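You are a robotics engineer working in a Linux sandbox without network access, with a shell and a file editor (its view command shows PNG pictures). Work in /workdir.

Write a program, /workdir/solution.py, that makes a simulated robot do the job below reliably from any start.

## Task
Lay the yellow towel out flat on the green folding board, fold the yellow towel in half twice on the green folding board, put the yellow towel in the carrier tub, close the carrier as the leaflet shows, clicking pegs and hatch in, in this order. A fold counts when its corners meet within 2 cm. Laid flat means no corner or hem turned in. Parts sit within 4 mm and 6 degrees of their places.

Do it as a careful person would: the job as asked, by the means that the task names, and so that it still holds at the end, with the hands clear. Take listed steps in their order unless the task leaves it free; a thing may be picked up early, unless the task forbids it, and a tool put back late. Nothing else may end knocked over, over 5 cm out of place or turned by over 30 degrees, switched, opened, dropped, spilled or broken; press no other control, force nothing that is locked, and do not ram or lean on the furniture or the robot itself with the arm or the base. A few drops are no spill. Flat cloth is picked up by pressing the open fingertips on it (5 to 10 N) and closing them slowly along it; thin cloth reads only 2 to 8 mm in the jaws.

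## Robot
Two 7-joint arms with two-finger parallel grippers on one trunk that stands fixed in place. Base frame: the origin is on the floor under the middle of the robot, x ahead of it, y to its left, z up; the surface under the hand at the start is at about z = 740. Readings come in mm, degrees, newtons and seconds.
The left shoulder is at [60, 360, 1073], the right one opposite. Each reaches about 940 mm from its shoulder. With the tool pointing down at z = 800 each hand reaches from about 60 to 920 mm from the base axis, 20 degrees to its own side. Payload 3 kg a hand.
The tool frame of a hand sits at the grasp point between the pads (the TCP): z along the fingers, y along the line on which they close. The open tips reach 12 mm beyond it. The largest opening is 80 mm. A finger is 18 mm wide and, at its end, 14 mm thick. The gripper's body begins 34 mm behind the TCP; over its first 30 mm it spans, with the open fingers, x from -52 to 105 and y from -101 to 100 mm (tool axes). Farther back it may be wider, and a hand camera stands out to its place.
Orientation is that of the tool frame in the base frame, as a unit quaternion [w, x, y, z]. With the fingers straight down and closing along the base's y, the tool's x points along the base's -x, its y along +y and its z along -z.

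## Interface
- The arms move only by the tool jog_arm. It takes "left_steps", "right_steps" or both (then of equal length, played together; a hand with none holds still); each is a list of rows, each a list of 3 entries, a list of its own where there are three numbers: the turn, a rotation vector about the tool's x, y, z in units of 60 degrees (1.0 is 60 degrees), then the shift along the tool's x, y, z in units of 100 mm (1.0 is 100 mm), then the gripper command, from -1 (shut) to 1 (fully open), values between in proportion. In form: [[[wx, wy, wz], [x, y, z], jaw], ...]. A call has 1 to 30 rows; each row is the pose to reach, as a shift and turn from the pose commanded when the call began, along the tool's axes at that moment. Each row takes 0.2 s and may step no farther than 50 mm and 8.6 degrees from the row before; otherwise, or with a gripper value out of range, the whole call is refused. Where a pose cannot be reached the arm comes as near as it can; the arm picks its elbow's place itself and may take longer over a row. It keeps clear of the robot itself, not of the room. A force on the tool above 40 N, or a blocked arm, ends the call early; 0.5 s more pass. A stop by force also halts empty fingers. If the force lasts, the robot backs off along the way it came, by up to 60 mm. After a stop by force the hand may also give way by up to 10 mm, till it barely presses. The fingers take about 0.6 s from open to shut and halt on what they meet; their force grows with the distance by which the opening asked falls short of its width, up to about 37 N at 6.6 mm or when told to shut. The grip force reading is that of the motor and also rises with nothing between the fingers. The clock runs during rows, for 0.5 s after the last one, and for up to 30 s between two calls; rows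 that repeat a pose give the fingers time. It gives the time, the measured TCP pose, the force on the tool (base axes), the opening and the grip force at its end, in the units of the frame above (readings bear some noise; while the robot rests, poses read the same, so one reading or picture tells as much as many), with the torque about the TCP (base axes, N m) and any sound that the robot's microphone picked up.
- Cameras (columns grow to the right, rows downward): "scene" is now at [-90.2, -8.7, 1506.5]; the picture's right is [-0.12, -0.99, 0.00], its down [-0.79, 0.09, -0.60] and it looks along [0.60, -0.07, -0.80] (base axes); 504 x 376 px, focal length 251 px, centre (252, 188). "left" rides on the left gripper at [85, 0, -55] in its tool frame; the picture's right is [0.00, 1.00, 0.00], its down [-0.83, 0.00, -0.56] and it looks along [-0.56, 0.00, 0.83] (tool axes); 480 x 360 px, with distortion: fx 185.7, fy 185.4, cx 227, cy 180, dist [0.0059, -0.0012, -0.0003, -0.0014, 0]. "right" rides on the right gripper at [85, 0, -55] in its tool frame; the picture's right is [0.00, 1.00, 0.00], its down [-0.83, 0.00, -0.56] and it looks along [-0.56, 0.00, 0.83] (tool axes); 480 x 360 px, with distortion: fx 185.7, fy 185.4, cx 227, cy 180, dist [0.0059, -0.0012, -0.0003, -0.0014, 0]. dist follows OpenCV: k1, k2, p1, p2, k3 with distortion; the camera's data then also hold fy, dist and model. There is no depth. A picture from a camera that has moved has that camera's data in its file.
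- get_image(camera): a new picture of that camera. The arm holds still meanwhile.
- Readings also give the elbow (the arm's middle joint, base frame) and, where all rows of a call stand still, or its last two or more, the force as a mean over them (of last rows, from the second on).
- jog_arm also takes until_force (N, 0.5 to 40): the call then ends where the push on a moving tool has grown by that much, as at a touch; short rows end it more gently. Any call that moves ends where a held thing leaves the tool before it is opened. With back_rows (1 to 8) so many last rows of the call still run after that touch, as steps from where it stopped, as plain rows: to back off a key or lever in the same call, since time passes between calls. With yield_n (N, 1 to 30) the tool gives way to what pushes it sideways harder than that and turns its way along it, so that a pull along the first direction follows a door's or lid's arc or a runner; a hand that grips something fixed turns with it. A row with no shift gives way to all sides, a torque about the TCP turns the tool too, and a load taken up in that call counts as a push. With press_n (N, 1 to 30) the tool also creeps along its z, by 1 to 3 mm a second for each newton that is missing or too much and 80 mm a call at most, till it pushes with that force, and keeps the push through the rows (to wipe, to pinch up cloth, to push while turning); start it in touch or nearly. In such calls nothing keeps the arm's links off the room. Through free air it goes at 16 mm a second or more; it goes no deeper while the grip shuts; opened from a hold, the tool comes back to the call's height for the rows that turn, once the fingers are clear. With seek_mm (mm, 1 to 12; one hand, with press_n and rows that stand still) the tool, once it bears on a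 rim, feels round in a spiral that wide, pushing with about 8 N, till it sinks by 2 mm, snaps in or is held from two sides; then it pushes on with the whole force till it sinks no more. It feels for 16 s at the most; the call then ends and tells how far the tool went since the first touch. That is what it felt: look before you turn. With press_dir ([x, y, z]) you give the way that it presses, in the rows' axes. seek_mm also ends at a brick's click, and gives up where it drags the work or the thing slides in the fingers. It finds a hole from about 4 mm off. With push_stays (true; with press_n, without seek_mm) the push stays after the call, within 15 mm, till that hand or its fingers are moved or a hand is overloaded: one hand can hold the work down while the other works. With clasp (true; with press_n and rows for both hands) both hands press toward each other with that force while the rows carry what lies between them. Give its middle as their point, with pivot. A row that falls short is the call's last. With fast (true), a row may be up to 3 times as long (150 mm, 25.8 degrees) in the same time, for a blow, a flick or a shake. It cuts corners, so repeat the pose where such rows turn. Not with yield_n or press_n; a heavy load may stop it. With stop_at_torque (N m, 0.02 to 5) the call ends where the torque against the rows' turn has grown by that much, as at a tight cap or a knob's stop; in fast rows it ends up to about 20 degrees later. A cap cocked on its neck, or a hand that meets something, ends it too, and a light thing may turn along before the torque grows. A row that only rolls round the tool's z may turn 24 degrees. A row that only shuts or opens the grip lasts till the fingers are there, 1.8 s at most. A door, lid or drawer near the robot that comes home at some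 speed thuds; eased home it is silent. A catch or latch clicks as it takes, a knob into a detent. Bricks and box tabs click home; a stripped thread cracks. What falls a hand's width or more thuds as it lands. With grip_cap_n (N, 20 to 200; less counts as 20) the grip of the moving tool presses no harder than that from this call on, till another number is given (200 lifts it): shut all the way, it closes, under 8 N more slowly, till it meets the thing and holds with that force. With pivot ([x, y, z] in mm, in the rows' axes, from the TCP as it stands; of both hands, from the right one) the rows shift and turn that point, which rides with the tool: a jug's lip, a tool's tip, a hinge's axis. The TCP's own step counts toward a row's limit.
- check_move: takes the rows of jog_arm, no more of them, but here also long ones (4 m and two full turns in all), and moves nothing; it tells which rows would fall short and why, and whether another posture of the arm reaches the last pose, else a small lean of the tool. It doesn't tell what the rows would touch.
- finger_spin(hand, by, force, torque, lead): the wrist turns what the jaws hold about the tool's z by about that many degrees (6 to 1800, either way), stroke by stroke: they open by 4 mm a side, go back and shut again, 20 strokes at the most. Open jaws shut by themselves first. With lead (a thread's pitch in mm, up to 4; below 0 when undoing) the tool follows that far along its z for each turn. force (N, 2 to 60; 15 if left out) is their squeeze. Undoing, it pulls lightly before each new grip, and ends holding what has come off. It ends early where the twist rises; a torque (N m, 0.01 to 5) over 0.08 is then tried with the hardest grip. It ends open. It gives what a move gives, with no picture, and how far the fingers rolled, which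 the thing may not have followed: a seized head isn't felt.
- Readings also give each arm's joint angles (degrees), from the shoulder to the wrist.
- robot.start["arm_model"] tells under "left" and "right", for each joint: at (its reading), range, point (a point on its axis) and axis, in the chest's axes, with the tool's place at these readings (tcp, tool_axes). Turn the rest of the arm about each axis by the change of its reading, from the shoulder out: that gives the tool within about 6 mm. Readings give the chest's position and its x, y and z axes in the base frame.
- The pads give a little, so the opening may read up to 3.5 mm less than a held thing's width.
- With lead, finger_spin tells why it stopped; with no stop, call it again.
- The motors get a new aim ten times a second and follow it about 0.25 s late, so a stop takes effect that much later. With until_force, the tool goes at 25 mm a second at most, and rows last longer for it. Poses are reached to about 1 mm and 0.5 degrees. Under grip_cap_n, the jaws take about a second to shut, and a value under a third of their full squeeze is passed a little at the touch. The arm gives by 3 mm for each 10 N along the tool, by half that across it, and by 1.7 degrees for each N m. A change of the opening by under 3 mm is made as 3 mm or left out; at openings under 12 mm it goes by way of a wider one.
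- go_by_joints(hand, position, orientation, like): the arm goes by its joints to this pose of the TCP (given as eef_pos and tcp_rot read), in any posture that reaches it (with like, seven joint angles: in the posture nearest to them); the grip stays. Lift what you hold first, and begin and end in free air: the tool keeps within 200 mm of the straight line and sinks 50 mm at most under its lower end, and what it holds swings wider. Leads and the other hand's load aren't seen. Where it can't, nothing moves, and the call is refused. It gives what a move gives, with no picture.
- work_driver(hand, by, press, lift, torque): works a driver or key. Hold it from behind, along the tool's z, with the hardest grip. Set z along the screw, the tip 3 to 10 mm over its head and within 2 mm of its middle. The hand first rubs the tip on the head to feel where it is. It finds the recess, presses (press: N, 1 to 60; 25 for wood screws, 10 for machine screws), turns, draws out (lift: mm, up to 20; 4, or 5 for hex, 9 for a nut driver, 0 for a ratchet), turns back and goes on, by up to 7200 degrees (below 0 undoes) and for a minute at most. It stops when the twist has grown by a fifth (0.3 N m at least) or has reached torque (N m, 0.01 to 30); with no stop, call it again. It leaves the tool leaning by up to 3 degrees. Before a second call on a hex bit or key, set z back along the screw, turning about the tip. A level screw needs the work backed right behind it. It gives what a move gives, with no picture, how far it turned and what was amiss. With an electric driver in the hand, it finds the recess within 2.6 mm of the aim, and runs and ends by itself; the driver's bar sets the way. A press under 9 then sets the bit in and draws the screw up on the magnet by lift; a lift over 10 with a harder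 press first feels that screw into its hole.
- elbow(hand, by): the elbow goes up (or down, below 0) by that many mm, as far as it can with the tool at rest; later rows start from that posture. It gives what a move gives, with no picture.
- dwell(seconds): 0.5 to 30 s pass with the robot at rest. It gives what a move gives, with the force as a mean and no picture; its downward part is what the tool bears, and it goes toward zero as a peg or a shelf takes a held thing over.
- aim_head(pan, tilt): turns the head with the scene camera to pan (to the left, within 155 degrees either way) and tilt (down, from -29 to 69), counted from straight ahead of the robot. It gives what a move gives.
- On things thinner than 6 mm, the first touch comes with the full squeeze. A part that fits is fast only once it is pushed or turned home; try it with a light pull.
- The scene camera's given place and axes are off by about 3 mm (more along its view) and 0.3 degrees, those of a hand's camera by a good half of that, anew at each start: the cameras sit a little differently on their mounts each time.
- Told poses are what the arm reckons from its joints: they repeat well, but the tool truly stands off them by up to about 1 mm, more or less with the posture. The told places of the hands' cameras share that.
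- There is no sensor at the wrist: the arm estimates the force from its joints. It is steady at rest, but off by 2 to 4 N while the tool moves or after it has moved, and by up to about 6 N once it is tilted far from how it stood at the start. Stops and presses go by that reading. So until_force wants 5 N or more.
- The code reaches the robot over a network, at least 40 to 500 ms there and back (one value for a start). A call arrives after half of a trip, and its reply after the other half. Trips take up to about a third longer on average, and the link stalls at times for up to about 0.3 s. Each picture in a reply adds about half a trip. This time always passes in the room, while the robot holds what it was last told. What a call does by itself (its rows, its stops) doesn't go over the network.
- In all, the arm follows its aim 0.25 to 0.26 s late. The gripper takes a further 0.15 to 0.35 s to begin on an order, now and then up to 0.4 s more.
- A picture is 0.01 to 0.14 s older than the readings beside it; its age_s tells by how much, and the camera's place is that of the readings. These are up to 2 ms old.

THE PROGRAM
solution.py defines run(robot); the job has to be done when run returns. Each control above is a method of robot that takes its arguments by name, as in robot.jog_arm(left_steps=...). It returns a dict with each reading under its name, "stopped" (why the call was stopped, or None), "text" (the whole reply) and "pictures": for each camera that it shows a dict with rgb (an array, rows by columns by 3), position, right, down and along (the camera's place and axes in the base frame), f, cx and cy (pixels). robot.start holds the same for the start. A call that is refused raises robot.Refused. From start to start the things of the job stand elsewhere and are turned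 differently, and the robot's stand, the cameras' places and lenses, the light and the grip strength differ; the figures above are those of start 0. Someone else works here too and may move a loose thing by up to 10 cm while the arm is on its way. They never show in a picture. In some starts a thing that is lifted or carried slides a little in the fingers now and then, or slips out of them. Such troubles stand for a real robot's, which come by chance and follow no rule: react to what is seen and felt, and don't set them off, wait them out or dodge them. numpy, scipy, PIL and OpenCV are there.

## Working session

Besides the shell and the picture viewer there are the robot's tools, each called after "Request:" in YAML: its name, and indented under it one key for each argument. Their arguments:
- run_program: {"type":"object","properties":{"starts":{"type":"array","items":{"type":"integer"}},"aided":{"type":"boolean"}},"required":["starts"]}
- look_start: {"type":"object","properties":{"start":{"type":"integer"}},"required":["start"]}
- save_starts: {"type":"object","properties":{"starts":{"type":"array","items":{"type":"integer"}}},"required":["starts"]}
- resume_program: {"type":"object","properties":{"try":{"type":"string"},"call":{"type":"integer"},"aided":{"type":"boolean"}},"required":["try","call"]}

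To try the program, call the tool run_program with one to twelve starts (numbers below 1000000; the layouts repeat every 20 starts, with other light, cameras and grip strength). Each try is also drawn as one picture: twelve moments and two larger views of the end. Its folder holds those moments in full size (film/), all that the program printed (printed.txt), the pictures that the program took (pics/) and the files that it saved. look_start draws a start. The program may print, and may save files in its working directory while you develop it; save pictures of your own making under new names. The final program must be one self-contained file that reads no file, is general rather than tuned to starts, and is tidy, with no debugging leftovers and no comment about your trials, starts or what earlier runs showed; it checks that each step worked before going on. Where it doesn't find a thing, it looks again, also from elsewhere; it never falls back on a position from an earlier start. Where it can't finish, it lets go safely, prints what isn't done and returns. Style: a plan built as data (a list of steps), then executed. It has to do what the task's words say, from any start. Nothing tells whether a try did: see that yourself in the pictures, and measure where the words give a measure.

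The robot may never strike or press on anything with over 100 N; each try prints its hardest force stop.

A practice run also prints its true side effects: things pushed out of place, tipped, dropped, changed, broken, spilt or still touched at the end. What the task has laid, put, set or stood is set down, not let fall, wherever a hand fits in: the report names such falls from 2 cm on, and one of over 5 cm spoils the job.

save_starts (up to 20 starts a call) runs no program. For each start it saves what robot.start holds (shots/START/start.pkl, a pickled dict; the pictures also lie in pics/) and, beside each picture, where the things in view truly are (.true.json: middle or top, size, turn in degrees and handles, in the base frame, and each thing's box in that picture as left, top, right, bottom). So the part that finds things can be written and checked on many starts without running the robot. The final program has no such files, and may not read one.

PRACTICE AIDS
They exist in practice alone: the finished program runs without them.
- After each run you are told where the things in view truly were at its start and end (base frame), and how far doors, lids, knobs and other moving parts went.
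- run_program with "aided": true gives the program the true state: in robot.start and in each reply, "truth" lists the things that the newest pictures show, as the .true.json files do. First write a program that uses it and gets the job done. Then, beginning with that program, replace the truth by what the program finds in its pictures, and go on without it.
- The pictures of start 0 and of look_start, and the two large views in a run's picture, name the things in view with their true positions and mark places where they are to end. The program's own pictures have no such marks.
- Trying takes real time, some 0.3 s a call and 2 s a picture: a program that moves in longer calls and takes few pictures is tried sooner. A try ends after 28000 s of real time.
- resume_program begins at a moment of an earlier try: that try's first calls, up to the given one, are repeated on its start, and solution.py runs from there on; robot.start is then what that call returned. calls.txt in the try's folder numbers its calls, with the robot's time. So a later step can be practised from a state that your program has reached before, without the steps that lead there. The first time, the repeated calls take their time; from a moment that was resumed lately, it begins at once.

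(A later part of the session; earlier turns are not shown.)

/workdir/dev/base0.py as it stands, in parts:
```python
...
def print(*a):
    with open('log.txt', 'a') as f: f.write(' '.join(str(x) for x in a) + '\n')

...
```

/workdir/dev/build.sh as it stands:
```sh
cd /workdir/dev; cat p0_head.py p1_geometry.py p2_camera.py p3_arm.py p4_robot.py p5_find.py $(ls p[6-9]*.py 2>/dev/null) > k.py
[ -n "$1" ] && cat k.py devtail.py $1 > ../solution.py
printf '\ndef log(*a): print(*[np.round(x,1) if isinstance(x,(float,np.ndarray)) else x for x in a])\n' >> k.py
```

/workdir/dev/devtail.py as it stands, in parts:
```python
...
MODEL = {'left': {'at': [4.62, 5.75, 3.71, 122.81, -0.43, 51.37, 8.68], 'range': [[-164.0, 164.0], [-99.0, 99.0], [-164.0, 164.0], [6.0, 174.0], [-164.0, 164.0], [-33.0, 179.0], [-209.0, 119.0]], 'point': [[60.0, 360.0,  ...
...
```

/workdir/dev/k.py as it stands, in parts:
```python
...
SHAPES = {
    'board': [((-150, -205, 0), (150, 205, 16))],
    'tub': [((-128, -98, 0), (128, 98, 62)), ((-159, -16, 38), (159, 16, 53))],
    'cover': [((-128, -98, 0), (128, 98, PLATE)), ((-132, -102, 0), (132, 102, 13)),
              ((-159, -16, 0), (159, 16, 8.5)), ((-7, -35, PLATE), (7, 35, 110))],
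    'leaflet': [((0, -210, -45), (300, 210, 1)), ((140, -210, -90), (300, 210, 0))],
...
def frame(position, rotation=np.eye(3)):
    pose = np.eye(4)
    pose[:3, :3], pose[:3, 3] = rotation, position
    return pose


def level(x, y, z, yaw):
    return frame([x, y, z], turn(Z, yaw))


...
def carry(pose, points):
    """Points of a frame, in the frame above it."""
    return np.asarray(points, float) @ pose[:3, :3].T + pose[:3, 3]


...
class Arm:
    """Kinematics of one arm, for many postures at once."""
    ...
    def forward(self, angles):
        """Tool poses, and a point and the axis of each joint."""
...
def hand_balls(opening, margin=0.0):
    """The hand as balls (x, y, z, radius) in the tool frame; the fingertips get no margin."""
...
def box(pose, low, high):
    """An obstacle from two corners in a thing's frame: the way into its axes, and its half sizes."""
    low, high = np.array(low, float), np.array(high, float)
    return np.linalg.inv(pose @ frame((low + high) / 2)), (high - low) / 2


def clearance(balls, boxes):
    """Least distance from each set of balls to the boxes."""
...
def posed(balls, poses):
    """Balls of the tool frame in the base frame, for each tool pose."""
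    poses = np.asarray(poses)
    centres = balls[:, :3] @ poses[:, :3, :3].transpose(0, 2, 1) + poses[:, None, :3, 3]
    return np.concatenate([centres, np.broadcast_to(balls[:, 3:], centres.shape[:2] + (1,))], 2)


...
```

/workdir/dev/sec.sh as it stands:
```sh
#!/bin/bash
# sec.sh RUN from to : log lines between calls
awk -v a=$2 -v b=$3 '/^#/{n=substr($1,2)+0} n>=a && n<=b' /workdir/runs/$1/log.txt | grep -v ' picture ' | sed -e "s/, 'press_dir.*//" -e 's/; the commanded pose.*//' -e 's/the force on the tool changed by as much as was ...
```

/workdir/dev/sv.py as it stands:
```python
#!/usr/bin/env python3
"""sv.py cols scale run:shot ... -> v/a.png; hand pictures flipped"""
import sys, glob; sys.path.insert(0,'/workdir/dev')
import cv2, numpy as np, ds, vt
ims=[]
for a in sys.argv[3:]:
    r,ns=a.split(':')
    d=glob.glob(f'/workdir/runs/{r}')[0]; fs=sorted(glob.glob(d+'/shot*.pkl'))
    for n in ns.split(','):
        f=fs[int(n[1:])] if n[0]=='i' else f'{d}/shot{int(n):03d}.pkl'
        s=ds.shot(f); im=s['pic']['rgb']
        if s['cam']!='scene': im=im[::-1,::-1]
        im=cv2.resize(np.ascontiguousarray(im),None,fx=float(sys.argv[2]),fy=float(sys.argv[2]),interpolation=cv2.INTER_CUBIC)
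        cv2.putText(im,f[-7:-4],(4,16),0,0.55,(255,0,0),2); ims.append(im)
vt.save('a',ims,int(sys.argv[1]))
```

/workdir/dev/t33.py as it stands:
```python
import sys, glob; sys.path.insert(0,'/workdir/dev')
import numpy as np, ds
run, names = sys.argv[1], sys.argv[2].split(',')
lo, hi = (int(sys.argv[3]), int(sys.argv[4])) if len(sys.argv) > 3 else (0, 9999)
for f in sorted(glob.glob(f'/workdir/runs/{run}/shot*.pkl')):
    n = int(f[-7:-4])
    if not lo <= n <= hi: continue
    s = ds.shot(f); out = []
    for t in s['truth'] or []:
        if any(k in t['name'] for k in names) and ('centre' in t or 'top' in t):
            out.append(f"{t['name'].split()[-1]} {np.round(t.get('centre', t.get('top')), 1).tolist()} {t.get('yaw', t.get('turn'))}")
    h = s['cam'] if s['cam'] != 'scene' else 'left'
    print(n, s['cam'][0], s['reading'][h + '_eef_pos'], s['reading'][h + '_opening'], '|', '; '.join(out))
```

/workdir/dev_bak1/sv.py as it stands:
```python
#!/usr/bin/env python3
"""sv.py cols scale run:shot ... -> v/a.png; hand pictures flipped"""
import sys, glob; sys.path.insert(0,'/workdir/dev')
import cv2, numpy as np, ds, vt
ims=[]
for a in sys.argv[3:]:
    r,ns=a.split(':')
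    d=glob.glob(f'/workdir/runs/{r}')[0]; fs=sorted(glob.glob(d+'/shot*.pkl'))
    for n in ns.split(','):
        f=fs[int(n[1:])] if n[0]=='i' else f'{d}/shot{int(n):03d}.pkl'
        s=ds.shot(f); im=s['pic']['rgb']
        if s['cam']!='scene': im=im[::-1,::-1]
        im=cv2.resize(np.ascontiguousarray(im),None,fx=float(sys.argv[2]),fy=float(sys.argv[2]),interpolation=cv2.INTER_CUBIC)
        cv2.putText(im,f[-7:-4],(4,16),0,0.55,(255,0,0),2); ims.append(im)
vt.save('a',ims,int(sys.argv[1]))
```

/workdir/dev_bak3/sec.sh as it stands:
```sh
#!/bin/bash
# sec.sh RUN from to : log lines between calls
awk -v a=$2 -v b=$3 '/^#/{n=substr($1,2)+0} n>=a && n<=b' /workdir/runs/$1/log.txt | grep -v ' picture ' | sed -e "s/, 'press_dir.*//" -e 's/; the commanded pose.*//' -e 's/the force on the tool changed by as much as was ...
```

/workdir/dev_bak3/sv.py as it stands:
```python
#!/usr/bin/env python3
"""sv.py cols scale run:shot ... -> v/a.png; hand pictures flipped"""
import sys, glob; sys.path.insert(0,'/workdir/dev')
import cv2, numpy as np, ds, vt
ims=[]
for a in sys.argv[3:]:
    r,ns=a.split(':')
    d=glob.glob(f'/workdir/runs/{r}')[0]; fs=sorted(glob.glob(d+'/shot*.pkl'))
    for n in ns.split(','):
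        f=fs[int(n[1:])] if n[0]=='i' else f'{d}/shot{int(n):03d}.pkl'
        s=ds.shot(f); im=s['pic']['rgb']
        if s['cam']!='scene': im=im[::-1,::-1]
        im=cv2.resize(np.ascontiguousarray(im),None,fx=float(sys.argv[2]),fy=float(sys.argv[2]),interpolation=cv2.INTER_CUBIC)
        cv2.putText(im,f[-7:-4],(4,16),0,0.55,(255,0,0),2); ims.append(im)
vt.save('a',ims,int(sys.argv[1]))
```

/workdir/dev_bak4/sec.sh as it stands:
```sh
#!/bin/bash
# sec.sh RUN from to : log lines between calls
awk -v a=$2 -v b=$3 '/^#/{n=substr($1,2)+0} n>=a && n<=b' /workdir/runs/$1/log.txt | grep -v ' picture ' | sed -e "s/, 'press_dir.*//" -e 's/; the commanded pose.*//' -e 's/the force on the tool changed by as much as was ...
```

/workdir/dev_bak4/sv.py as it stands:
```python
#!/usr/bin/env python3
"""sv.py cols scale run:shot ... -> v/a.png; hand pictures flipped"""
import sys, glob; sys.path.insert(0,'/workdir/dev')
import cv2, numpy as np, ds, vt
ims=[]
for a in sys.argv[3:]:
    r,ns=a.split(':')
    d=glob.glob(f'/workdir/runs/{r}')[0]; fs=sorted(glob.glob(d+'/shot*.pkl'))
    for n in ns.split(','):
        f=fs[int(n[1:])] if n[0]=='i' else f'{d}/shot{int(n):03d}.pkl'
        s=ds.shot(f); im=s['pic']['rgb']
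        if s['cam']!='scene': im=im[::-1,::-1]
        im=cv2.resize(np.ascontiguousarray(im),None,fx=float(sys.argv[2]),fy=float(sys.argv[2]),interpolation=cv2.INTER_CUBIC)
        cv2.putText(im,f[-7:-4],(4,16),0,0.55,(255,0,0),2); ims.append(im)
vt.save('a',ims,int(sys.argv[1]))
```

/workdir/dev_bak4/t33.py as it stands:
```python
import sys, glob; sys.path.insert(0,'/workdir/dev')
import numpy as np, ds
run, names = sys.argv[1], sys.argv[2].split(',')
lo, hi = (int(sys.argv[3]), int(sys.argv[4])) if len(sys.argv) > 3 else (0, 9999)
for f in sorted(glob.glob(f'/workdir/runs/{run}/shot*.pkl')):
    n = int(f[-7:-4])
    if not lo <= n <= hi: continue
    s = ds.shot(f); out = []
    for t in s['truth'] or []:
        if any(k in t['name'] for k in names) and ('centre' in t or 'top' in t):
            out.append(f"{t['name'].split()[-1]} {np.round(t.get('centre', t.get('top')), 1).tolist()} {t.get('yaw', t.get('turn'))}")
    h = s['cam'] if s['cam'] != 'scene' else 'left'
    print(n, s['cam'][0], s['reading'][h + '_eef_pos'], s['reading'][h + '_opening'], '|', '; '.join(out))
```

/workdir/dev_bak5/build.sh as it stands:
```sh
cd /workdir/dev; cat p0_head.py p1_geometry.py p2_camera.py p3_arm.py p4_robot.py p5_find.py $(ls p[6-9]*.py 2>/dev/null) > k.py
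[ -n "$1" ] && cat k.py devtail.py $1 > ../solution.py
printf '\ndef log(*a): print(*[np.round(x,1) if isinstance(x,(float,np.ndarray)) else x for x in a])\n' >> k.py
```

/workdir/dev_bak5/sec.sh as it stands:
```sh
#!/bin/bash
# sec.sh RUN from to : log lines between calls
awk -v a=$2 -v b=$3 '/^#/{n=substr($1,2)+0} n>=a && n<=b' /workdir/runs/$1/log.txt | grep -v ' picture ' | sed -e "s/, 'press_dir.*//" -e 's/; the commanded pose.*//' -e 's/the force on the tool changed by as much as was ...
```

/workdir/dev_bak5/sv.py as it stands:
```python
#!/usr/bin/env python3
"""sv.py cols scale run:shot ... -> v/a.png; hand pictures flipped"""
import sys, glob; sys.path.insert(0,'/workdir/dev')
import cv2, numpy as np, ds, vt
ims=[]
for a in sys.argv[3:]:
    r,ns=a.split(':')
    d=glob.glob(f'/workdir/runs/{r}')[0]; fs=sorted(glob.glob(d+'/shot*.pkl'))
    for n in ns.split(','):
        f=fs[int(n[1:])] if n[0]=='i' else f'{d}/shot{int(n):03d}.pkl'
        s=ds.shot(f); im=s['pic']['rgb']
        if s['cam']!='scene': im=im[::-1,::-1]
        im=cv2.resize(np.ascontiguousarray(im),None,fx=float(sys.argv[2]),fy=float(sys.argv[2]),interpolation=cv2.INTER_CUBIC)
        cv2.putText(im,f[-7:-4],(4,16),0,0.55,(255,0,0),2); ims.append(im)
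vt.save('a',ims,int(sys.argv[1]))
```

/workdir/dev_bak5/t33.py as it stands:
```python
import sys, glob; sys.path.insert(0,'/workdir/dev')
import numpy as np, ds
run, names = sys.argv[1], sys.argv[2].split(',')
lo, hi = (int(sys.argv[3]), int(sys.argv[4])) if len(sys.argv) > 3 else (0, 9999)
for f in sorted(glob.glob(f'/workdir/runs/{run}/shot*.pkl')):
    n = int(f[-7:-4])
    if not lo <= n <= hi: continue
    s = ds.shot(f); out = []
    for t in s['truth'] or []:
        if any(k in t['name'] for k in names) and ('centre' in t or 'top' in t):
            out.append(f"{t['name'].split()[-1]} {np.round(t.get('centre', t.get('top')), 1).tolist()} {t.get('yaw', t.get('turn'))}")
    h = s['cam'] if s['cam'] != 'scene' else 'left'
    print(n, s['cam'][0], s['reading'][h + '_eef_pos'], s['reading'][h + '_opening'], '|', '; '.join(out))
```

```bash
cd /workdir/dev; sh build.sh; cat > t70.py <<'E'
from k import *
exec(open('devtail.py').read().split("MODEL = ")[1].split('\n')[0].join(['MODEL = ','']))
arm=Arm(MODEL['left'],frame([0,0.1,1073.1]))
for name,cov,js in (('88',level(447,427,793,0),[[-81,34,79,122,104,16,-35],[-102,26,99,141,123,-6,-3],[-120,20,117,160,141,-29,31]]),
   ('97',level(451,329,793,0),[[-54,-3,30,127,-71,13,-82],[-52,-11,38,146,-106,-6,-62],[-50,-18,44,164,-142,-24,-41]])):
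    boxes=[box(cov,*c) for c in SHAPES['cover']]
    print(name)
    for a,b in zip(js,js[1:]):
        P=arm.forward(np.linspace(a,b,13))[0]
        for p in P:
            tip_=carry(p,[0,0,32.])
            print(p[:3,3].round(), 'z',p[:3,2].round(2),'x',p[:3,0].round(2),'tip',tip_.round(), clearance(posed(np.array([[0,0,32.,3],[0,0,10,10]]),[p]),boxes).round(), clearance(posed(hand_balls(20),[p]),boxes).round())
        print()
E
python3 t70.py
```

```text
88
[ 697.  416. 1039.] z [ 0.82 -0.47 -0.32] x [-0.34 -0.86  0.38] tip [ 724.  401. 1029.] [204.] [101.]
[ 686.  417. 1034.] z [ 0.82 -0.45 -0.35] x [-0.29 -0.86  0.43] tip [ 713.  402. 1023.] [193.] [96.]
[ 675.  417. 1028.] z [ 0.82 -0.43 -0.38] x [-0.23 -0.85  0.47] tip [ 701.  404. 1016.] [182.] [93.]
[ 663.  418. 1022.] z [ 0.81 -0.41 -0.41] x [-0.17 -0.84  0.51] tip [ 689.  405. 1009.] [170.] [90.]
[ 650.  418. 1016.] z [ 0.8  -0.39 -0.45] x [-0.11 -0.83  0.54] tip [ 676.  406. 1002.] [158.] [89.]
[ 637.  419. 1009.] z [ 0.79 -0.37 -0.48] x [-0.04 -0.82  0.57] tip [663. 407. 994.] [145.] [85.]
[ 624.  419. 1002.] z [ 0.78 -0.35 -0.52] x [ 0.03 -0.8   0.59] tip [649. 408. 986.] [133.] [77.]
[610. 420. 995.] z [ 0.76 -0.33 -0.55] x [ 0.1  -0.78  0.61] tip [634. 409. 977.] [121.] [69.]
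[595. 420. 988.] z [ 0.75 -0.31 -0.59] x [ 0.17 -0.76  0.62] tip [619. 410. 969.] [109.] [61.]
[580. 420. 980.] z [ 0.73 -0.29 -0.62] x [ 0.24 -0.74  0.63] tip [603. 411. 960.] [95.] [54.]
[565. 421. 972.] z [ 0.7  -0.27 -0.66] x [ 0.31 -0.71  0.63] tip [587. 412. 951.] [83.] [47.]
[548. 422. 965.] z [ 0.68 -0.25 -0.69] x [ 0.39 -0.68  0.62] tip [570. 414. 942.] [73.] [43.]
[532. 422. 957.] z [ 0.65 -0.23 -0.72] x [ 0.46 -0.65  0.61] tip [553. 415. 934.] [65.] [43.]

[532. 422. 957.] z [ 0.65 -0.23 -0.72] x [ 0.46 -0.65  0.61] tip [553. 415. 934.] [65.] [43.]
[514. 422. 949.] z [ 0.62 -0.21 -0.76] x [ 0.53 -0.61  0.6 ] tip [534. 416. 924.] [55.] [43.]
[497. 422. 941.] z [ 0.58 -0.19 -0.79] x [ 0.59 -0.57  0.57] tip [515. 416. 916.] [47.] [35.]
[478. 422. 933.] z [ 0.54 -0.17 -0.82] x [ 0.66 -0.52  0.54] tip [496. 417. 907.] [27.] [17.]
[459. 423. 926.] z [ 0.5  -0.15 -0.85] x [ 0.72 -0.48  0.51] tip [476. 418. 899.] [8.] [6.]
[440. 423. 920.] z [ 0.46 -0.13 -0.88] x [ 0.77 -0.43  0.47] tip [455. 419. 891.] [-2.] [3.]
[421. 423. 913.] z [ 0.42 -0.11 -0.9 ] x [ 0.82 -0.37  0.43] tip [434. 420. 885.] [3.] [4.]
[401. 423. 908.] z [ 0.37 -0.09 -0.93] x [ 0.87 -0.32  0.38] tip [412. 420. 878.] [9.] [20.]
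[380. 424. 903.] z [ 0.32 -0.07 -0.95] x [ 0.91 -0.26  0.33] tip [390. 421. 872.] [3.] [22.]
[360. 424. 898.] z [ 0.27 -0.05 -0.96] x [ 0.94 -0.2   0.27] tip [368. 422. 868.] [-1.] [18.]
[339. 424. 895.] z [ 0.21 -0.03 -0.98] x [ 0.97 -0.14  0.22] tip [345. 423. 863.] [-6.] [15.]
[318. 425. 892.] z [ 0.16 -0.01 -0.99] x [ 0.98 -0.08  0.16] tip [323. 424. 860.] [-7.] [14.]
[296. 425. 889.] z [ 0.1   0.   -0.99] x [ 0.99 -0.02  0.1 ] tip [299. 425. 858.] [16.] [18.]

97
[ 643.  578. 1128.] z [ 0.6   0.52 -0.61] x [0.26 0.59 0.77] tip [ 663.  595. 1109.] [298.] [268.]
[ 641.  560. 1119.] z [ 0.62  0.5  -0.61] x [0.3  0.57 0.77] tip [ 661.  576. 1099.] [281.] [254.]
[ 637.  542. 1109.] z [ 0.64  0.47 -0.61] x [0.33 0.55 0.77] tip [ 657.  557. 1090.] [263.] [240.]
[ 632.  524. 1099.] z [ 0.65  0.44 -0.62] x [0.37 0.53 0.77] tip [ 653.  539. 1079.] [246.] [227.]
[ 626.  507. 1088.] z [ 0.66  0.41 -0.62] x [0.4  0.51 0.76] tip [ 647.  520. 1069.] [228.] [214.]
[ 619.  489. 1078.] z [ 0.67  0.38 -0.63] x [0.44 0.49 0.76] tip [ 641.  502. 1057.] [211.] [201.]
[ 611.  472. 1066.] z [ 0.68  0.35 -0.65] x [0.47 0.46 0.75] tip [ 632.  484. 1046.] [193.] [189.]
[ 601.  456. 1055.] z [ 0.68  0.31 -0.66] x [0.51 0.44 0.74] tip [ 623.  466. 1034.] [175.] [174.]
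[ 590.  440. 1043.] z [ 0.68  0.28 -0.68] x [0.55 0.42 0.72] tip [ 612.  449. 1021.] [157.] [156.]
[ 578.  425. 1031.] z [ 0.67  0.25 -0.69] x [0.59 0.39 0.71] tip [ 600.  433. 1009.] [141.] [138.]
[ 565.  410. 1019.] z [ 0.67  0.22 -0.71] x [0.62 0.37 0.69] tip [587. 417. 996.] [127.] [121.]
[ 551.  396. 1007.] z [ 0.65  0.18 -0.74] x [0.66 0.34 0.67] tip [572. 402. 983.] [114.] [105.]
[535. 383. 995.] z [ 0.64  0.15 -0.76] x [0.7  0.31 0.65] tip [556. 388. 971.] [102.] [92.]

[535. 383. 995.] z [ 0.64  0.15 -0.76] x [0.7  0.31 0.65] tip [556. 388. 971.] [102.] [92.]
[519. 373. 983.] z [ 0.61  0.12 -0.78] x [0.73 0.29 0.62] tip [539. 377. 959.] [90.] [82.]
[502. 364. 972.] z [ 0.59  0.1  -0.8 ] x [0.76 0.26 0.59] tip [521. 367. 947.] [69.] [68.]
[484. 355. 961.] z [ 0.56  0.08 -0.82] x [0.79 0.24 0.56] tip [502. 358. 935.] [49.] [48.]
[466. 348. 951.] z [ 0.53  0.05 -0.85] x [0.82 0.21 0.53] tip [482. 350. 924.] [29.] [32.]
[446. 341. 941.] z [ 0.49  0.03 -0.87] x [0.85 0.18 0.49] tip [462. 342. 913.] [8.] [22.]
[426. 336. 931.] z [ 0.46  0.02 -0.89] x [0.88 0.16 0.45] tip [440. 337. 903.] [1.] [22.]
[405. 332. 922.] z [ 0.41  0.   -0.91] x [0.9  0.13 0.41] tip [418. 332. 893.] [23.] [27.]
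[384. 329. 914.] z [ 0.37 -0.01 -0.93] x [0.92 0.1  0.37] tip [396. 328. 884.] [15.] [33.]
[362. 326. 907.] z [ 0.32 -0.02 -0.95] x [0.94 0.07 0.32] tip [372. 326. 876.] [7.] [26.]
[340. 326. 900.] z [ 0.27 -0.02 -0.96] x [0.96 0.05 0.27] tip [349. 325. 869.] [0.] [20.]
[318. 326. 894.] z [ 0.22 -0.02 -0.97] x [0.97 0.02 0.22] tip [325. 325. 863.] [-5.] [18.]
[295. 327. 890.] z [ 0.17 -0.02 -0.99] x [ 0.99 -0.    0.17] tip [301. 326. 858.] [19.] [21.]
```

```bash
cd /workdir/dev; for s in 92 110; do echo "=== $s"; grep -E '^(==|TROUBLE|LINE|LACK|PROUD|CHECK|AGAIN|SHIFT|CORR)' ../runs/045_start$s/log.txt | awk '/set the cover/{f=1} f' | cut -c1-140; done; echo; grep -E '^(==|TROUBLE|STOW|SNAP|INTUB|SHIFT|   TRUE4|TOP)' ../runs/045_start88/log.txt | awk '/put the towel/{f=1} /near peg/{exit} f' | cut -c1-160
```

```text
=== 92
== set the cover on the tub 184
CORR cover [-0.1,1.3,0.] 0.0 89.6
LACK [0.4,-0.4,0.1] [2.4,0.7,-0.1] [-17.,36.,-6.]
CHECK cover [0.6,-0.5,0.] 99.6 
== click the near peg in 208
CORR peg near [-0.8,-0.2,0.] 1.8 83.9
CORR peg near [0.1,0.,0.] 0.0 92.0
LINE peg near [0.1,0.2,0.] 0.1 92.7
LACK [-0.2,0.1,8.1] [0.9,-0.2,3.2] [32.,55.,7.]
LACK [-0.9,0.1,2.]
== click the far peg in 249
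CORR peg far [0.6,-0.1,0.] 0.1 92.2
CORR peg far [0.2,0.,0.] 0.0 91.2
LINE peg far [-0.,0.1,0.] 0.0 90.1
LACK [0.9,-0.3,5.2] [4.3,-1.6,3.6] [-8.,42.,19.]
LACK [1.4,-0.3,4.]
PROUD peg far -2.2
== click the hatch in 297
CORR hatch [0.7,0.3,0.] 0.0 75.9
LINE hatch [1.7,0.2,0.] 0.0 97.1
LACK [-0.5,0.2,3.6] [-1.8,-2.5,1.6] [-4.,-1.,-15.]
LACK [-1.6,-8.8,3.5]
TROUBLE Trouble('the hatch does not go in') 
== click the hatch in 329
CORR hatch [-0.,0.7,0.] 0.0 84.5
LINE hatch [0.,-0.9,0.] 0.0 97.0
LACK [0.2,0.4,1.5] [-0.9,0.3,0.6] [-34.,-7.,-26.]
LACK [0.4,0.9,0.1]
== stand the bottle in the cover 359
CORR bottle [0.4,1.4,0.] 1.3 89.2
TROUBLE Trouble('the left hand was stopped (left hand): the held thing left the tool; the commanded pose is now the measured one') 
== stand the bottle in the cover 383
CORR bottle [0.2,-1.5,0.] 0.3 79.2
LINE bottle [-0.1,-0.2,0.] 0.1 77.4
LACK [-0.1,-0.2,-1.8] [4.7,-1.,4.] [-29.,9.,61.]
CHECK bottle [-3.8,1.4,0.] 86.8 
== take the hands away 416
=== 110
== set the cover on the tub 168
CORR cover [-0.1,0.2,0.] 0.0 94.7
LACK [0.1,-0.9,8.9] [-1.2,0.1,-0.8] [-5.,-12.,4.]
LACK [0.5,-0.8,-0.4]
CHECK cover [-0.5,1.2,0.] 100.0 
== click the near peg in 191
CORR peg near [-0.3,-0.1,0.] 0.7 89.4
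CORR peg near [-0.4,-0.,0.] 0.0 92.8
LINE peg near [-0.3,1.3,0.] 0.0 95.2
LACK [-0.1,0.1,20.] [-1.7,0.1,1.4] [18.,0.,12.]
LACK [2.6,-5.4,16.5]
TROUBLE Trouble('the peg near does not go in') 
== click the near peg in 239
CORR peg near [-0.7,-0.,0.] 0.0 91.4
LINE peg near [-0.3,1.4,0.] 0.1 95.2
LACK [-0.4,0.5,3.7] [-1.4,-1.,1.3] [28.,-16.,11.]
LACK [-1.,0.7,2.2]
== click the far peg in 265
CORR peg far [0.2,0.7,0.] 0.7 88.4
CORR peg far [0.5,-0.,0.] 0.0 85.1
LINE peg far [0.3,0.8,0.] 0.0 95.8
LACK [-0.,1.1,1.5] [0.2,-0.8,3.5] [4.,-6.,-16.]
LACK [0.4,1.,0.1]
== click the hatch in 307
CORR hatch [-0.5,0.3,0.] 0.0 94.2
LINE hatch [-0.4,1.4,0.] 0.1 64.0
LACK [0.1,-0.6,5.4] [-0.2,-0.3,2.6] [7.,-10.,23.]
LACK [-1.1,-7.6,5.4]
TROUBLE Trouble('the hatch does not go in') 
== click the hatch in 339
CORR hatch [-0.1,-0.,0.] 0.0 94.3
LINE hatch [-0.6,1.5,0.] 0.1 63.2
LACK [0.1,0.1,1.7] [-0.7,-0.1,1.3] [13.,-10.,12.]
LACK [0.3,0.6,-0.]
== stand the bottle in the cover 367
CORR bottle [1.5,1.2,0.] 0.8 89.3
CORR bottle [-0.3,-2.5,0.] 0.1 82.6
LINE bottle [0.7,0.7,0.] 0.0 77.8
LACK [0.1,-0.5,-2.7] [-0.4,-2.2,4.8] [-53.,-8.,11.]
CHECK bottle [-2.4,-1.4,0.] 86.2 
== take the hands away 422

== put the towel in the tub 175
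   TRUE4 BL [430,289,759] TL [-12,-1,6] TR [-9,1,12] BR [-8,-10,18] GAP 12.8
STOW 99.0 [484.3,357.4,873.] [484.1,451.4,777.] left 10.4
SNAP shut
   TRUE4 BL [437,276,768] TL [3,7,5] TR [1,8,17] BR [10,2,36] GAP 10.8
SHIFT [0.,0.]
SNAP laid
SNAP free
== see that the towel lies in the tub 199
INTUB [74.5,92.7]
INTUB [69.8,128.6]
INTUB [70.2,88.8]
== set the cover on the tub 231
```

```bash
cd /workdir/dev; for r in 041 042 045; do for d in ../runs/${r}_start*; do echo -n "$(basename $d) "; grep -E '^(VARIANT|STOW)' $d/log.txt | awk '/VARIANT/{printf "%s ", $0} /STOW/{printf "op %s %s ", $NF, $(NF-1)}'; awk '/SNAP shut/{getline; printf "%s", $0} ' $d/log.txt | cut -c1-90 | tr -d '\n';  awk '/SNAP free/{getline; printf " -> %s", $NF} ' $d/log.txt; echo; done; done; sh sec.sh 045_start110 222 232 230
```

```text
041_start60 VARIANT (0.2, 62, ((0, 0), (18, 15))) op 13.7 left    TRUE4 BL [439,163,764] TL [-5,1,5] TR [-9,3,21] BR [-6,-4,25] GAP 9.5 -> 12.6
041_start61 VARIANT (0.28, 62, ((0, 0), (18, 25))) op 12.5 left    TRUE4 BL [481,134,759] TL [-6,-3,4] TR [-7,1,19] BR [6,-4,42] GAP 13.9 -> 25.1
041_start62 VARIANT (0.2, 62, ((15, 10), (-10, 0))) op 13.0 left    TRUE4 BL [555,282,766] TL [-5,2,6] TR [-9,1,19] BR [-6,-4,38] GAP 9.1 -> 33.6
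041_start63 VARIANT (0.14, 62, ((0, 0), (18, 5))) op 13.1 right    TRUE4 BL [473,92,764] TL [1,3,10] TR [-1,8,16] BR [-3,4,41] GAP 8.1 -> 17.7
041_start64 VARIANT (0.2, 62, ((0, 0), (18, 15))) op 13.8 left    TRUE4 BL [469,133,761] TL [-1,-1,9] TR [-3,3,23] BR [1,-4,41] GAP 8.1 -> 22.2
041_start65 VARIANT (0.28, 62, ((0, 0), (18, 25))) op 12.9 left    TRUE4 BL [537,287,760] TL [-6,-3,6] TR [-7,2,21] BR [8,-3,43] GAP 15.8 -> 14.9
041_start66 VARIANT (0.2, 62, ((15, 10), (-10, 0))) op 12.2 left    TRUE4 BL [504,91,766] TL [-5,6,13] TR [-5,2,25] BR [1,-2,43] GAP 10.0 -> 13.5
041_start67 VARIANT (0.14, 62, ((0, 0), (18, 5))) op 13.0 left    TRUE4 BL [492,287,761] TL [-3,0,9] TR [-11,3,27] BR [-9,-4,39] GAP 11.4 -> 16.6
041_start68 VARIANT (0.2, 62, ((0, 0), (18, 15))) op 12.7 left    TRUE4 BL [450,280,765] TL [1,4,8] TR [-2,10,14] BR [-7,0,40] GAP 11.2 -> 29.1
041_start69 VARIANT (0.28, 62, ((0, 0), (18, 25))) op 13.3 right    TRUE4 BL [446,137,760] TL [-5,-1,3] TR [-6,-1,20] BR [2,-2,44] GAP 8.1 -> 9.8
041_start70 VARIANT (0.2, 62, ((15, 10), (-10, 0))) op 13.8 left    TRUE4 BL [477,142,760] TL [-2,0,9] TR [-5,1,23] BR [-7,-6,30] GAP 9.2 -> 15.2
041_start71 VARIANT (0.14, 62, ((0, 0), (18, 5))) op 11.7 left    TRUE4 BL [478,193,759] TL [-3,6,11] TR [-4,-1,19] BR [2,-5,41] GAP 12.1 -> 18.0
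042_start72 VARIANT (0.3, 62, 55, 40) op 11.9 left    TRUE4 BL [515,233,767] TL [-4,6,15] TR [-2,1,20] BR [19,-6,46] GAP 25.9 -> 31.1
042_start73 VARIANT (0.3, 62, 55, 25) op 12.0 left    TRUE4 BL [438,186,768] TL [2,12,13] TR [1,-1,17] BR [12,-1,36] GAP 16.4 -> 19.0
042_start74 VARIANT (0.36, 62, 55, 40) op 11.3 left    TRUE4 BL [485,286,759] TL [-7,-3,0] TR [-6,3,12] BR [20,0,54] GAP 27.2 -> 16.1
042_start75 VARIANT (0.25, 62, 75, 40) op 12.4 right    TRUE4 BL [455,85,759] TL [-5,-1,4] TR [-4,2,20] BR [7,0,43] GAP 12.0 -> 27.5
042_start76 VARIANT (0.3, 62, 55, 40) op 11.5 left    TRUE4 BL [460,59,761] TL [-2,7,17] TR [0,16,21] BR [28,4,53] GAP 30.5 -> 30.0
042_start77 VARIANT (0.3, 62, 55, 25) op 12.1 left    TRUE4 BL [421,188,759] TL [-5,-3,3] TR [-3,1,17] BR [13,-2,46] GAP 18.0 -> 19.4
042_start78 VARIANT (0.36, 62, 55, 40) op 11.8 left    TRUE4 BL [451,223,762] TL [-6,0,7] TR [-3,11,18] BR [14,4,48] GAP 20.4 -> 33.5
042_start79 VARIANT (0.25, 62, 75, 40) op 12.9 left    TRUE4 BL [487,125,763] TL [-4,-2,4] TR [-7,4,22] BR [-1,-4,45] GAP 10.0 -> 13.9
042_start80 VARIANT (0.3, 62, 55, 40) op 12.6 left    TRUE4 BL [423,152,762] TL [-4,1,7] TR [-1,7,20] BR [20,0,51] GAP 24.0 -> 27.7
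042_start81 VARIANT (0.3, 62, 55, 25) op 12.1 left    TRUE4 BL [485,137,764] TL [-7,2,5] TR [-3,-7,21] BR [11,-5,40] GAP 19.3 -> 17.5
042_start83 VARIANT (0.25, 62, 75, 40) op 12.0 left    TRUE4 BL [468,85,759] TL [-7,-2,8] TR [-8,8,25] BR [3,3,41] GAP 12.1 -> 14.0
042_start86 VARIANT (0.36, 62, 55, 40) op 12.7 left    TRUE4 BL [492,89,766] TL [-7,3,5] TR [-1,0,18] BR [17,0,41] GAP 24.2 -> 18.4
045_start101 VARIANT (0.25, 62, 70, 24, 0) op 12.0 left    TRUE4 BL [493,134,764] TL [-5,7,13] TR [-2,-6,18] BR [9,-12,38] GAP 23.6 -> 29.7
045_start103 VARIANT (0.3, 62, 65, 24, 0) op 11.6 left    TRUE4 BL [455,80,760] TL [-5,-1,7] TR [-3,12,19] BR [17,3,49] GAP 22.4 -> 13.2
045_start104 VARIANT (0.25, 62, 70, 24, 0.25) op 13.1 left    TRUE4 BL [468,123,763] TL [-1,0,12] TR [7,15,22] BR [6,8,42] GAP 17.0 -> 13.9
045_start105 VARIANT (0.25, 62, 70, 24, 0) op 11.9 left    TRUE4 BL [556,280,766] TL [-6,2,6] TR [-10,9,23] BR [1,4,40] GAP 13.5 -> 12.0
045_start106 VARIANT (0.3, 62, 65, 24, 0.25) op 11.9 left    TRUE4 BL [490,81,762] TL [-6,-2,2] TR [-3,8,19] BR [22,-1,49] GAP 28.0 -> 12.0
045_start110 VARIANT (0.3, 62, 65, 24, 0.25) op 13.0 left    TRUE4 BL [461,133,760] TL [-4,-3,9] TR [-2,6,23] BR [20,-6,52] GAP 25.1 -> 10.2
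045_start82 VARIANT (0.3, 62, 65, 24, 0.25) op 12.4 left    TRUE4 BL [534,283,761] TL [-6,0,4] TR [-5,-2,21] BR [12,-2,49] GAP 18.1 -> 18.7
045_start88 VARIANT (0.25, 62, 70, 24, 0.25) op 10.4 left    TRUE4 BL [437,276,768] TL [3,7,5] TR [1,8,17] BR [10,2,36] GAP 10.8 -> 22.0
045_start92 VARIANT (0.25, 62, 70, 24, 0.25) op 12.6 left    TRUE4 BL [523,236,764] TL [-6,-1,6] TR [-12,5,22] BR [1,2,45] GAP 13.3 -> 13.2
045_start94 VARIANT (0.3, 62, 65, 24, 0.25) op 13.3 left    TRUE4 BL [489,285,767] TL [-5,0,4] TR [-2,7,19] BR [-1,-8,23] GAP 15.0 -> 19.1
045_start97 VARIANT (0.25, 62, 70, 24, 0) op 12.5 left    TRUE4 BL [436,186,761] TL [-5,-2,8] TR [-8,6,24] BR [-1,1,40] GAP 10.0 -> 21.4
045_start98 VARIANT (0.3, 62, 65, 24, 0.25) op 11.8 left    TRUE4 BL [452,222,759] TL [-6,-3,5] TR [-4,12,19] BR [17,4,50] GAP 24.0 -> 15.0
#222 t518 jog r [597.5,149.8,923.] F [1,1,1] op 39.9 g 0 J [3,46,41,99,83,31,-136]  
#223 t520 jog r [596.5,173.,897.7] F [0,0,2] op 39.9 g 0 J [6,51,41,95,82,30,-136]  {'until_force': 12}
#224 t522 jog r [598.1,188.2,881.2] F [1,2,2] op 39.9 g 0 J [9,54,40,91,82,29,-137]  {'until_force': 10}
#225 t525 jog r [598.,188.2,881.4] F [1,1,2] op 18.9 g 26 J [9,54,40,91,82,29,-137]  
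#226 t527 jog r [597.3,189.6,925.9] F [1,2,0] op 18.9 g 26 J [8,49,41,93,81,29,-132]  
#227 t528 jog r [597.7,189.6,959.1] F [2,2,2] op 18.9 g 25 J [8,45,41,94,80,29,-129]  
#228 t533 go_ r [346.,278.,944.2] F [-1,0,0] op 18.9 g 25 J [26,46,56,93,-64,67,-77]  
#229 t534 jog r [345.5,279.1,858.5] F [-1,0,0] op 18.9 g 25 J [30,53,50,93,-69,62,-73]  
LINE peg near [-0.3,1.3,0.] 0.0 95.2
#231 t538 jog r [345.6,279.8,838.9] F [-2,0,1] op 18.9 g 26 J [30,55,50,92,-71,61,-72]  {'until_force': 7}
    | stopped in row 13 (right hand): until
LACK [-0.1,0.1,20.] [-1.7,0.1,1.4] [18.,0.,12.]
#232 t556 jog r [348.3,274.3,835.4] F [2,4,8] op 18.9 g 26 J [30,54,48,94,-71,59,-71]  {'press_n': 12
    | the right tool went since the first touch: [2.7, -5.5, -3.3]
PUSH 12 {'seek_mm': 7} [348.3,274.3,835.4]
LACK [2.6,-5.4,16.5]
TROUBLE Trouble('the peg near does not go in') 
```

```bash
cd /workdir/dev; sh sec.sh 045_start88 180 232 200 | grep -v '^    |' ; python3 t33.py 045_start88 'yellow towel' 180 232; ls ../runs/045_start88/shot1[89]*.pkl ../runs/045_start88/shot2[0-3]*.pkl
```

```text
SHAPE [[420,290],[417,116],[554,121],[547,296]] len [174,137,176,127] blunt [1.2,1.5,1.2,1.4] hid 0.0 area 24.2
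   TRUE4 BL [430,289,759] TL [-12,-1,6] TR [-9,1,12] BR [-8,-10,18] GAP 12.8
#181 t411 jog l [536.7,204.2,891.9] F [0,-1,0] op 61.8 g 0 J [21,16,-4,123,8,58,11]  
#182 t413 jog l [536.4,204.6,959.5] F [0,0,-3] op 61.8 g 0 J [21,10,-5,121,6,67,13]  
#183 t415 go_ l [362.,192.,825.6] F [-1,0,-1] op 61.8 g 0 J [-34,36,59,134,-24,74,-8]  
#184 t418 go_ l [435.2,248.1,1081.8] F [-2,0,-2] op 61.8 g 0 J [-92,67,125,148,-59,82,-26]  
#185 t421 jog l [434.2,247.7,826.4] F [0,0,0] op 61.8 g 0 J [-80,62,80,155,-98,58,-10]  
#186 t422 jog l [436.3,247.4,780.9] F [-3,0,1] op 61.8 g 0 J [-74,63,71,152,-107,56,-6]  
#187 t424 jog l [437.,247.7,777.2] F [-3,0,4] op 61.8 g 0 J [-73,63,70,152,-107,56,-6]  {'press_n': 7}
#188 t429 jog l [453.9,248.4,778.2] F [0,1,7] op 10.4 g 32 J [-73,63,69,152,-119,54,1]  {'press_n': 7}
STOW 99.0 [484.3,357.4,873.] [484.1,451.4,777.] left 10.4
SNAP shut
   TRUE4 BL [437,276,768] TL [3,7,5] TR [1,8,17] BR [10,2,36] GAP 10.8
#190 t434 jog l [508.,251.2,963.3] F [-2,1,-2] op 9.6 g 28 J [-78,60,98,137,-63,74,-31]  
#191 t438 jog l [483.9,356.9,932.3] F [0,-1,-1] op 9.2 g 27 J [-94,76,98,144,-74,83,-130]  
SHIFT [0.,0.]
#193 t441 jog l [484.8,357.9,873.3] F [-1,0,0] op 9.2 g 27 J [-92,76,89,145,-83,78,-129]  
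#194 t446 jog l [484.1,450.4,777.] F [-1,0,1] op 9.2 g 27 J [-99,79,74,140,-95,72,-139]  
SNAP laid
   TRUE1 [[520,463],[520,460],[511,447],[420,317]] z 770.0 834.0 20.0
#196 t448 jog l [483.7,442.5,776.7] F [0,2,0] op 50.3 g 0 J [-98,79,74,141,-95,72,-138]  
#197 t449 jog l [483.6,442.5,776.7] F [0,2,0] op 50.3 g 0 J [-98,79,74,141,-95,72,-138]  
#198 t451 jog l [483.6,442.6,846.4] F [-1,1,-1] op 50.3 g 0 J [-102,77,85,143,-86,76,-139]  
SNAP free
   TRUE1 [[525,470],[529,470],[517,471],[418,317]] z 747.0 834.0 22.0
== see that the towel lies in the tub 199
#200 t453 jog l [483.8,442.5,846.3] F [-1,1,-1] op 79.9 g 0 J [-102,77,85,143,-86,76,-139]  
#201 t455 jog l [483.8,442.5,914.6] F [-1,1,0] op 79.9 g 0 J [-104,76,95,143,-77,82,-141]  
   via [-81.,30.,82.,123.,-50.,68.,-69.]
#202 t458 go_ l [582.3,443.4,975.2] F [0,0,-3] op 79.9 g 0 J [-80,28,81,124,-48,67,-70]  
#203 t461 go_ l [502.9,427.3,897.6] F [0,0,0] op 79.9 g 0 J [-4,8,-3,134,-2,56,-6]  
#204 t462 jog l [502.6,427.3,879.3] F [-1,0,0] op 79.9 g 0 J [-5,10,-3,134,-2,53,-6]  
SHAPE [[431,461],[362,317],[555,355],[525,469]] len [159,196,118,95] blunt [5.6,1.9,1.7,1.3] hid 0.0 area 23.0
   TRUE1 [[525,470],[529,470],[517,471],[418,317]] z 747.0 834.0 22.0
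INTUB [74.5,92.7]
#206 t464 jog l [502.7,427.3,879.5] F [-1,-1,0] op 16.6 g 0 J [-5,10,-3,134,-2,53,-6]  
#207 t467 jog l [503.5,426.8,1083.8] F [-1,0,-2] op 16.6 g 0 J [-4,-7,-3,122,-2,83,-6]  
#208 t470 go_ l [388.1,329.4,868.7] F [2,1,0] op 16.6 g 0 J [-51,28,59,134,-24,86,-24]  
#209 t472 go_ l [419.,317.3,1085.3] F [-1,1,-2] op 16.6 g 0 J [-101,68,126,145,-49,90,-39]  
#210 t475 jog l [417.9,317.6,864.] F [0,0,1] op 16.6 g 0 J [-96,65,90,156,-79,67,-32]  
#211 t480 jog l [419.6,373.,819.] F [0,-1,-1] op 16.6 g 0 J [-100,63,80,155,-86,62,-38]  {'until_force': 8}
#212 t481 jog l [419.1,373.5,864.1] F [-1,0,-2] op 16.6 g 0 J [-105,63,90,156,-79,66,-41]  
#213 t483 jog l [419.3,373.5,863.9] F [-1,0,-1] op 79.9 g 0 J [-105,63,90,156,-79,66,-41]  
#214 t485 jog l [419.6,372.6,897.8] F [-1,0,-2] op 79.9 g 0 J [-108,64,97,156,-73,69,-43]  
   via [-73.,-0.,85.,141.,-64.,82.,-2.]
#215 t488 go_ l [481.,448.,998.1] F [1,1,-1] op 79.9 g 0 J [-72,-1,84,141,-63,81,-2]  
#216 t491 go_ l [506.,395.5,897.6] F [0,1,-1] op 79.9 g 0 J [-1,8,-3,134,-1,56,-4]  
#217 t492 jog l [506.1,395.5,879.4] F [-1,1,2] op 79.9 g 0 J [-1,11,-3,134,-1,54,-4]  
SHAPE [[357,355],[411,271],[552,357],[488,479]] len [100,164,138,181] blunt [1.9,1.4,0.4,3.7] hid 0.0 area 22.4
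   TRUE1 [[525,471],[529,471],[516,471],[400,335]] z 747.0 831.0 21.0
INTUB [69.8,128.6]
#219 t495 jog l [506.1,395.5,879.6] F [-1,0,1] op 15.5 g 0 J [-1,10,-3,134,-1,54,-4]  
#220 t498 jog l [505.8,395.9,1048.7] F [-2,0,0] op 15.5 g 0 J [-1,-5,-3,125,-2,78,-3]  
#221 t501 go_ l [387.3,292.7,860.] F [0,0,0] op 15.5 g 0 J [-44,29,58,134,-24,83,-20]  
#222 t504 go_ l [428.7,268.9,1084.5] F [-1,0,0] op 15.5 g 0 J [-92,66,123,142,-50,89,-33]  
#223 t507 jog l [427.5,268.6,864.3] F [-1,-2,0] op 15.5 g 0 J [-86,63,89,153,-78,65,-25]  
#224 t514 jog l [427.4,378.5,819.2] F [-1,-1,-1] op 15.5 g 0 J [-99,62,80,154,-85,60,-40]  {'until_force': 8}
#225 t515 jog l [427.3,379.,864.4] F [-1,0,0] op 15.5 g 0 J [-104,62,89,155,-78,64,-43]  
#226 t517 jog l [427.3,378.8,864.2] F [-1,-1,0] op 79.5 g 0 J [-104,62,89,155,-78,64,-43]  
#227 t519 jog l [427.2,379.2,898.1] F [-2,0,-2] op 79.5 g 0 J [-108,62,96,155,-72,67,-45]  
   via [-83.,25.,89.,133.,-64.,67.,-35.]
#228 t521 go_ l [559.3,420.4,967.3] F [0,1,-2] op 79.5 g 0 J [-83,23,88,133,-63,66,-36]  
#229 t524 go_ l [508.3,387.7,897.4] F [0,0,-2] op 79.5 g 0 J [0,9,-3,133,0,56,-3]  
#230 t525 jog l [508.,387.1,879.1] F [-1,-1,0] op 79.5 g 0 J [0,11,-3,134,0,54,-3]  
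SHAPE [[434,467],[371,323],[526,347],[525,469]] len [156,156,121,91] blunt [4.4,2.1,1.6,1.3] hid 0.0 area 19.6
   TRUE1 [[525,471],[529,471],[516,471],[393,337]] z 747.0 830.0 20.0
INTUB [70.2,88.8]
== set the cover on the tub 231
#232 t527 jog l [507.6,387.3,913.7] F [0,0,-1] op 79.5 g 0 J [0,7,-3,133,-1,58,-3]  
180 l [536.6, 204.1, 891.7] 79.9 | towel [485.0, 205.0, 768.0] None
189 l [453.9, 248.4, 778.2] 10.4 | towel [488.0, 206.0, 770.0] None
192 s [483.9, 356.9, 932.3] 9.2 | towel [460.0, 330.0, 856.0] None
195 l [484.1, 450.4, 777.0] 9.2 | towel [453.0, 395.0, 777.0] None
199 l [483.6, 442.6, 846.4] 50.3 | towel [451.0, 390.0, 773.0] None
205 l [502.6, 427.3, 879.3] 79.9 | towel [451.0, 390.0, 773.0] None
218 l [506.1, 395.5, 879.4] 79.9 | towel [449.0, 391.0, 768.0] None
231 l [508.0, 387.1, 879.1] 79.5 | towel [448.0, 392.0, 768.0] None
../runs/045_start88/shot180.pkl
../runs/045_start88/shot189.pkl
../runs/045_start88/shot192.pkl
../runs/045_start88/shot195.pkl
../runs/045_start88/shot199.pkl
../runs/045_start88/shot205.pkl
../runs/045_start88/shot218.pkl
../runs/045_start88/shot231.pkl
../runs/045_start88/shot236.pkl
../runs/045_start88/shot239.pkl
```

```bash
cd /workdir/dev; for r in 041 042 045; do for d in ../runs/${r}_start*; do echo -n "$(basename $d) "; awk '/^STOW/{f=1; printf "%s ", $NF} f&&/ op /{for(i=1;i<=NF;i++) if($i=="op") printf "%s/%s ", $(i+1), $(i+3)} /SNAP laid/{exit}' $d/log.txt; echo; done; done | column -c 200; python3 sv.py 2 1.5 045_start88:180 045_start88:189 045_start88:195 045_start88:231
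```

```text
bash: column: command not found
```

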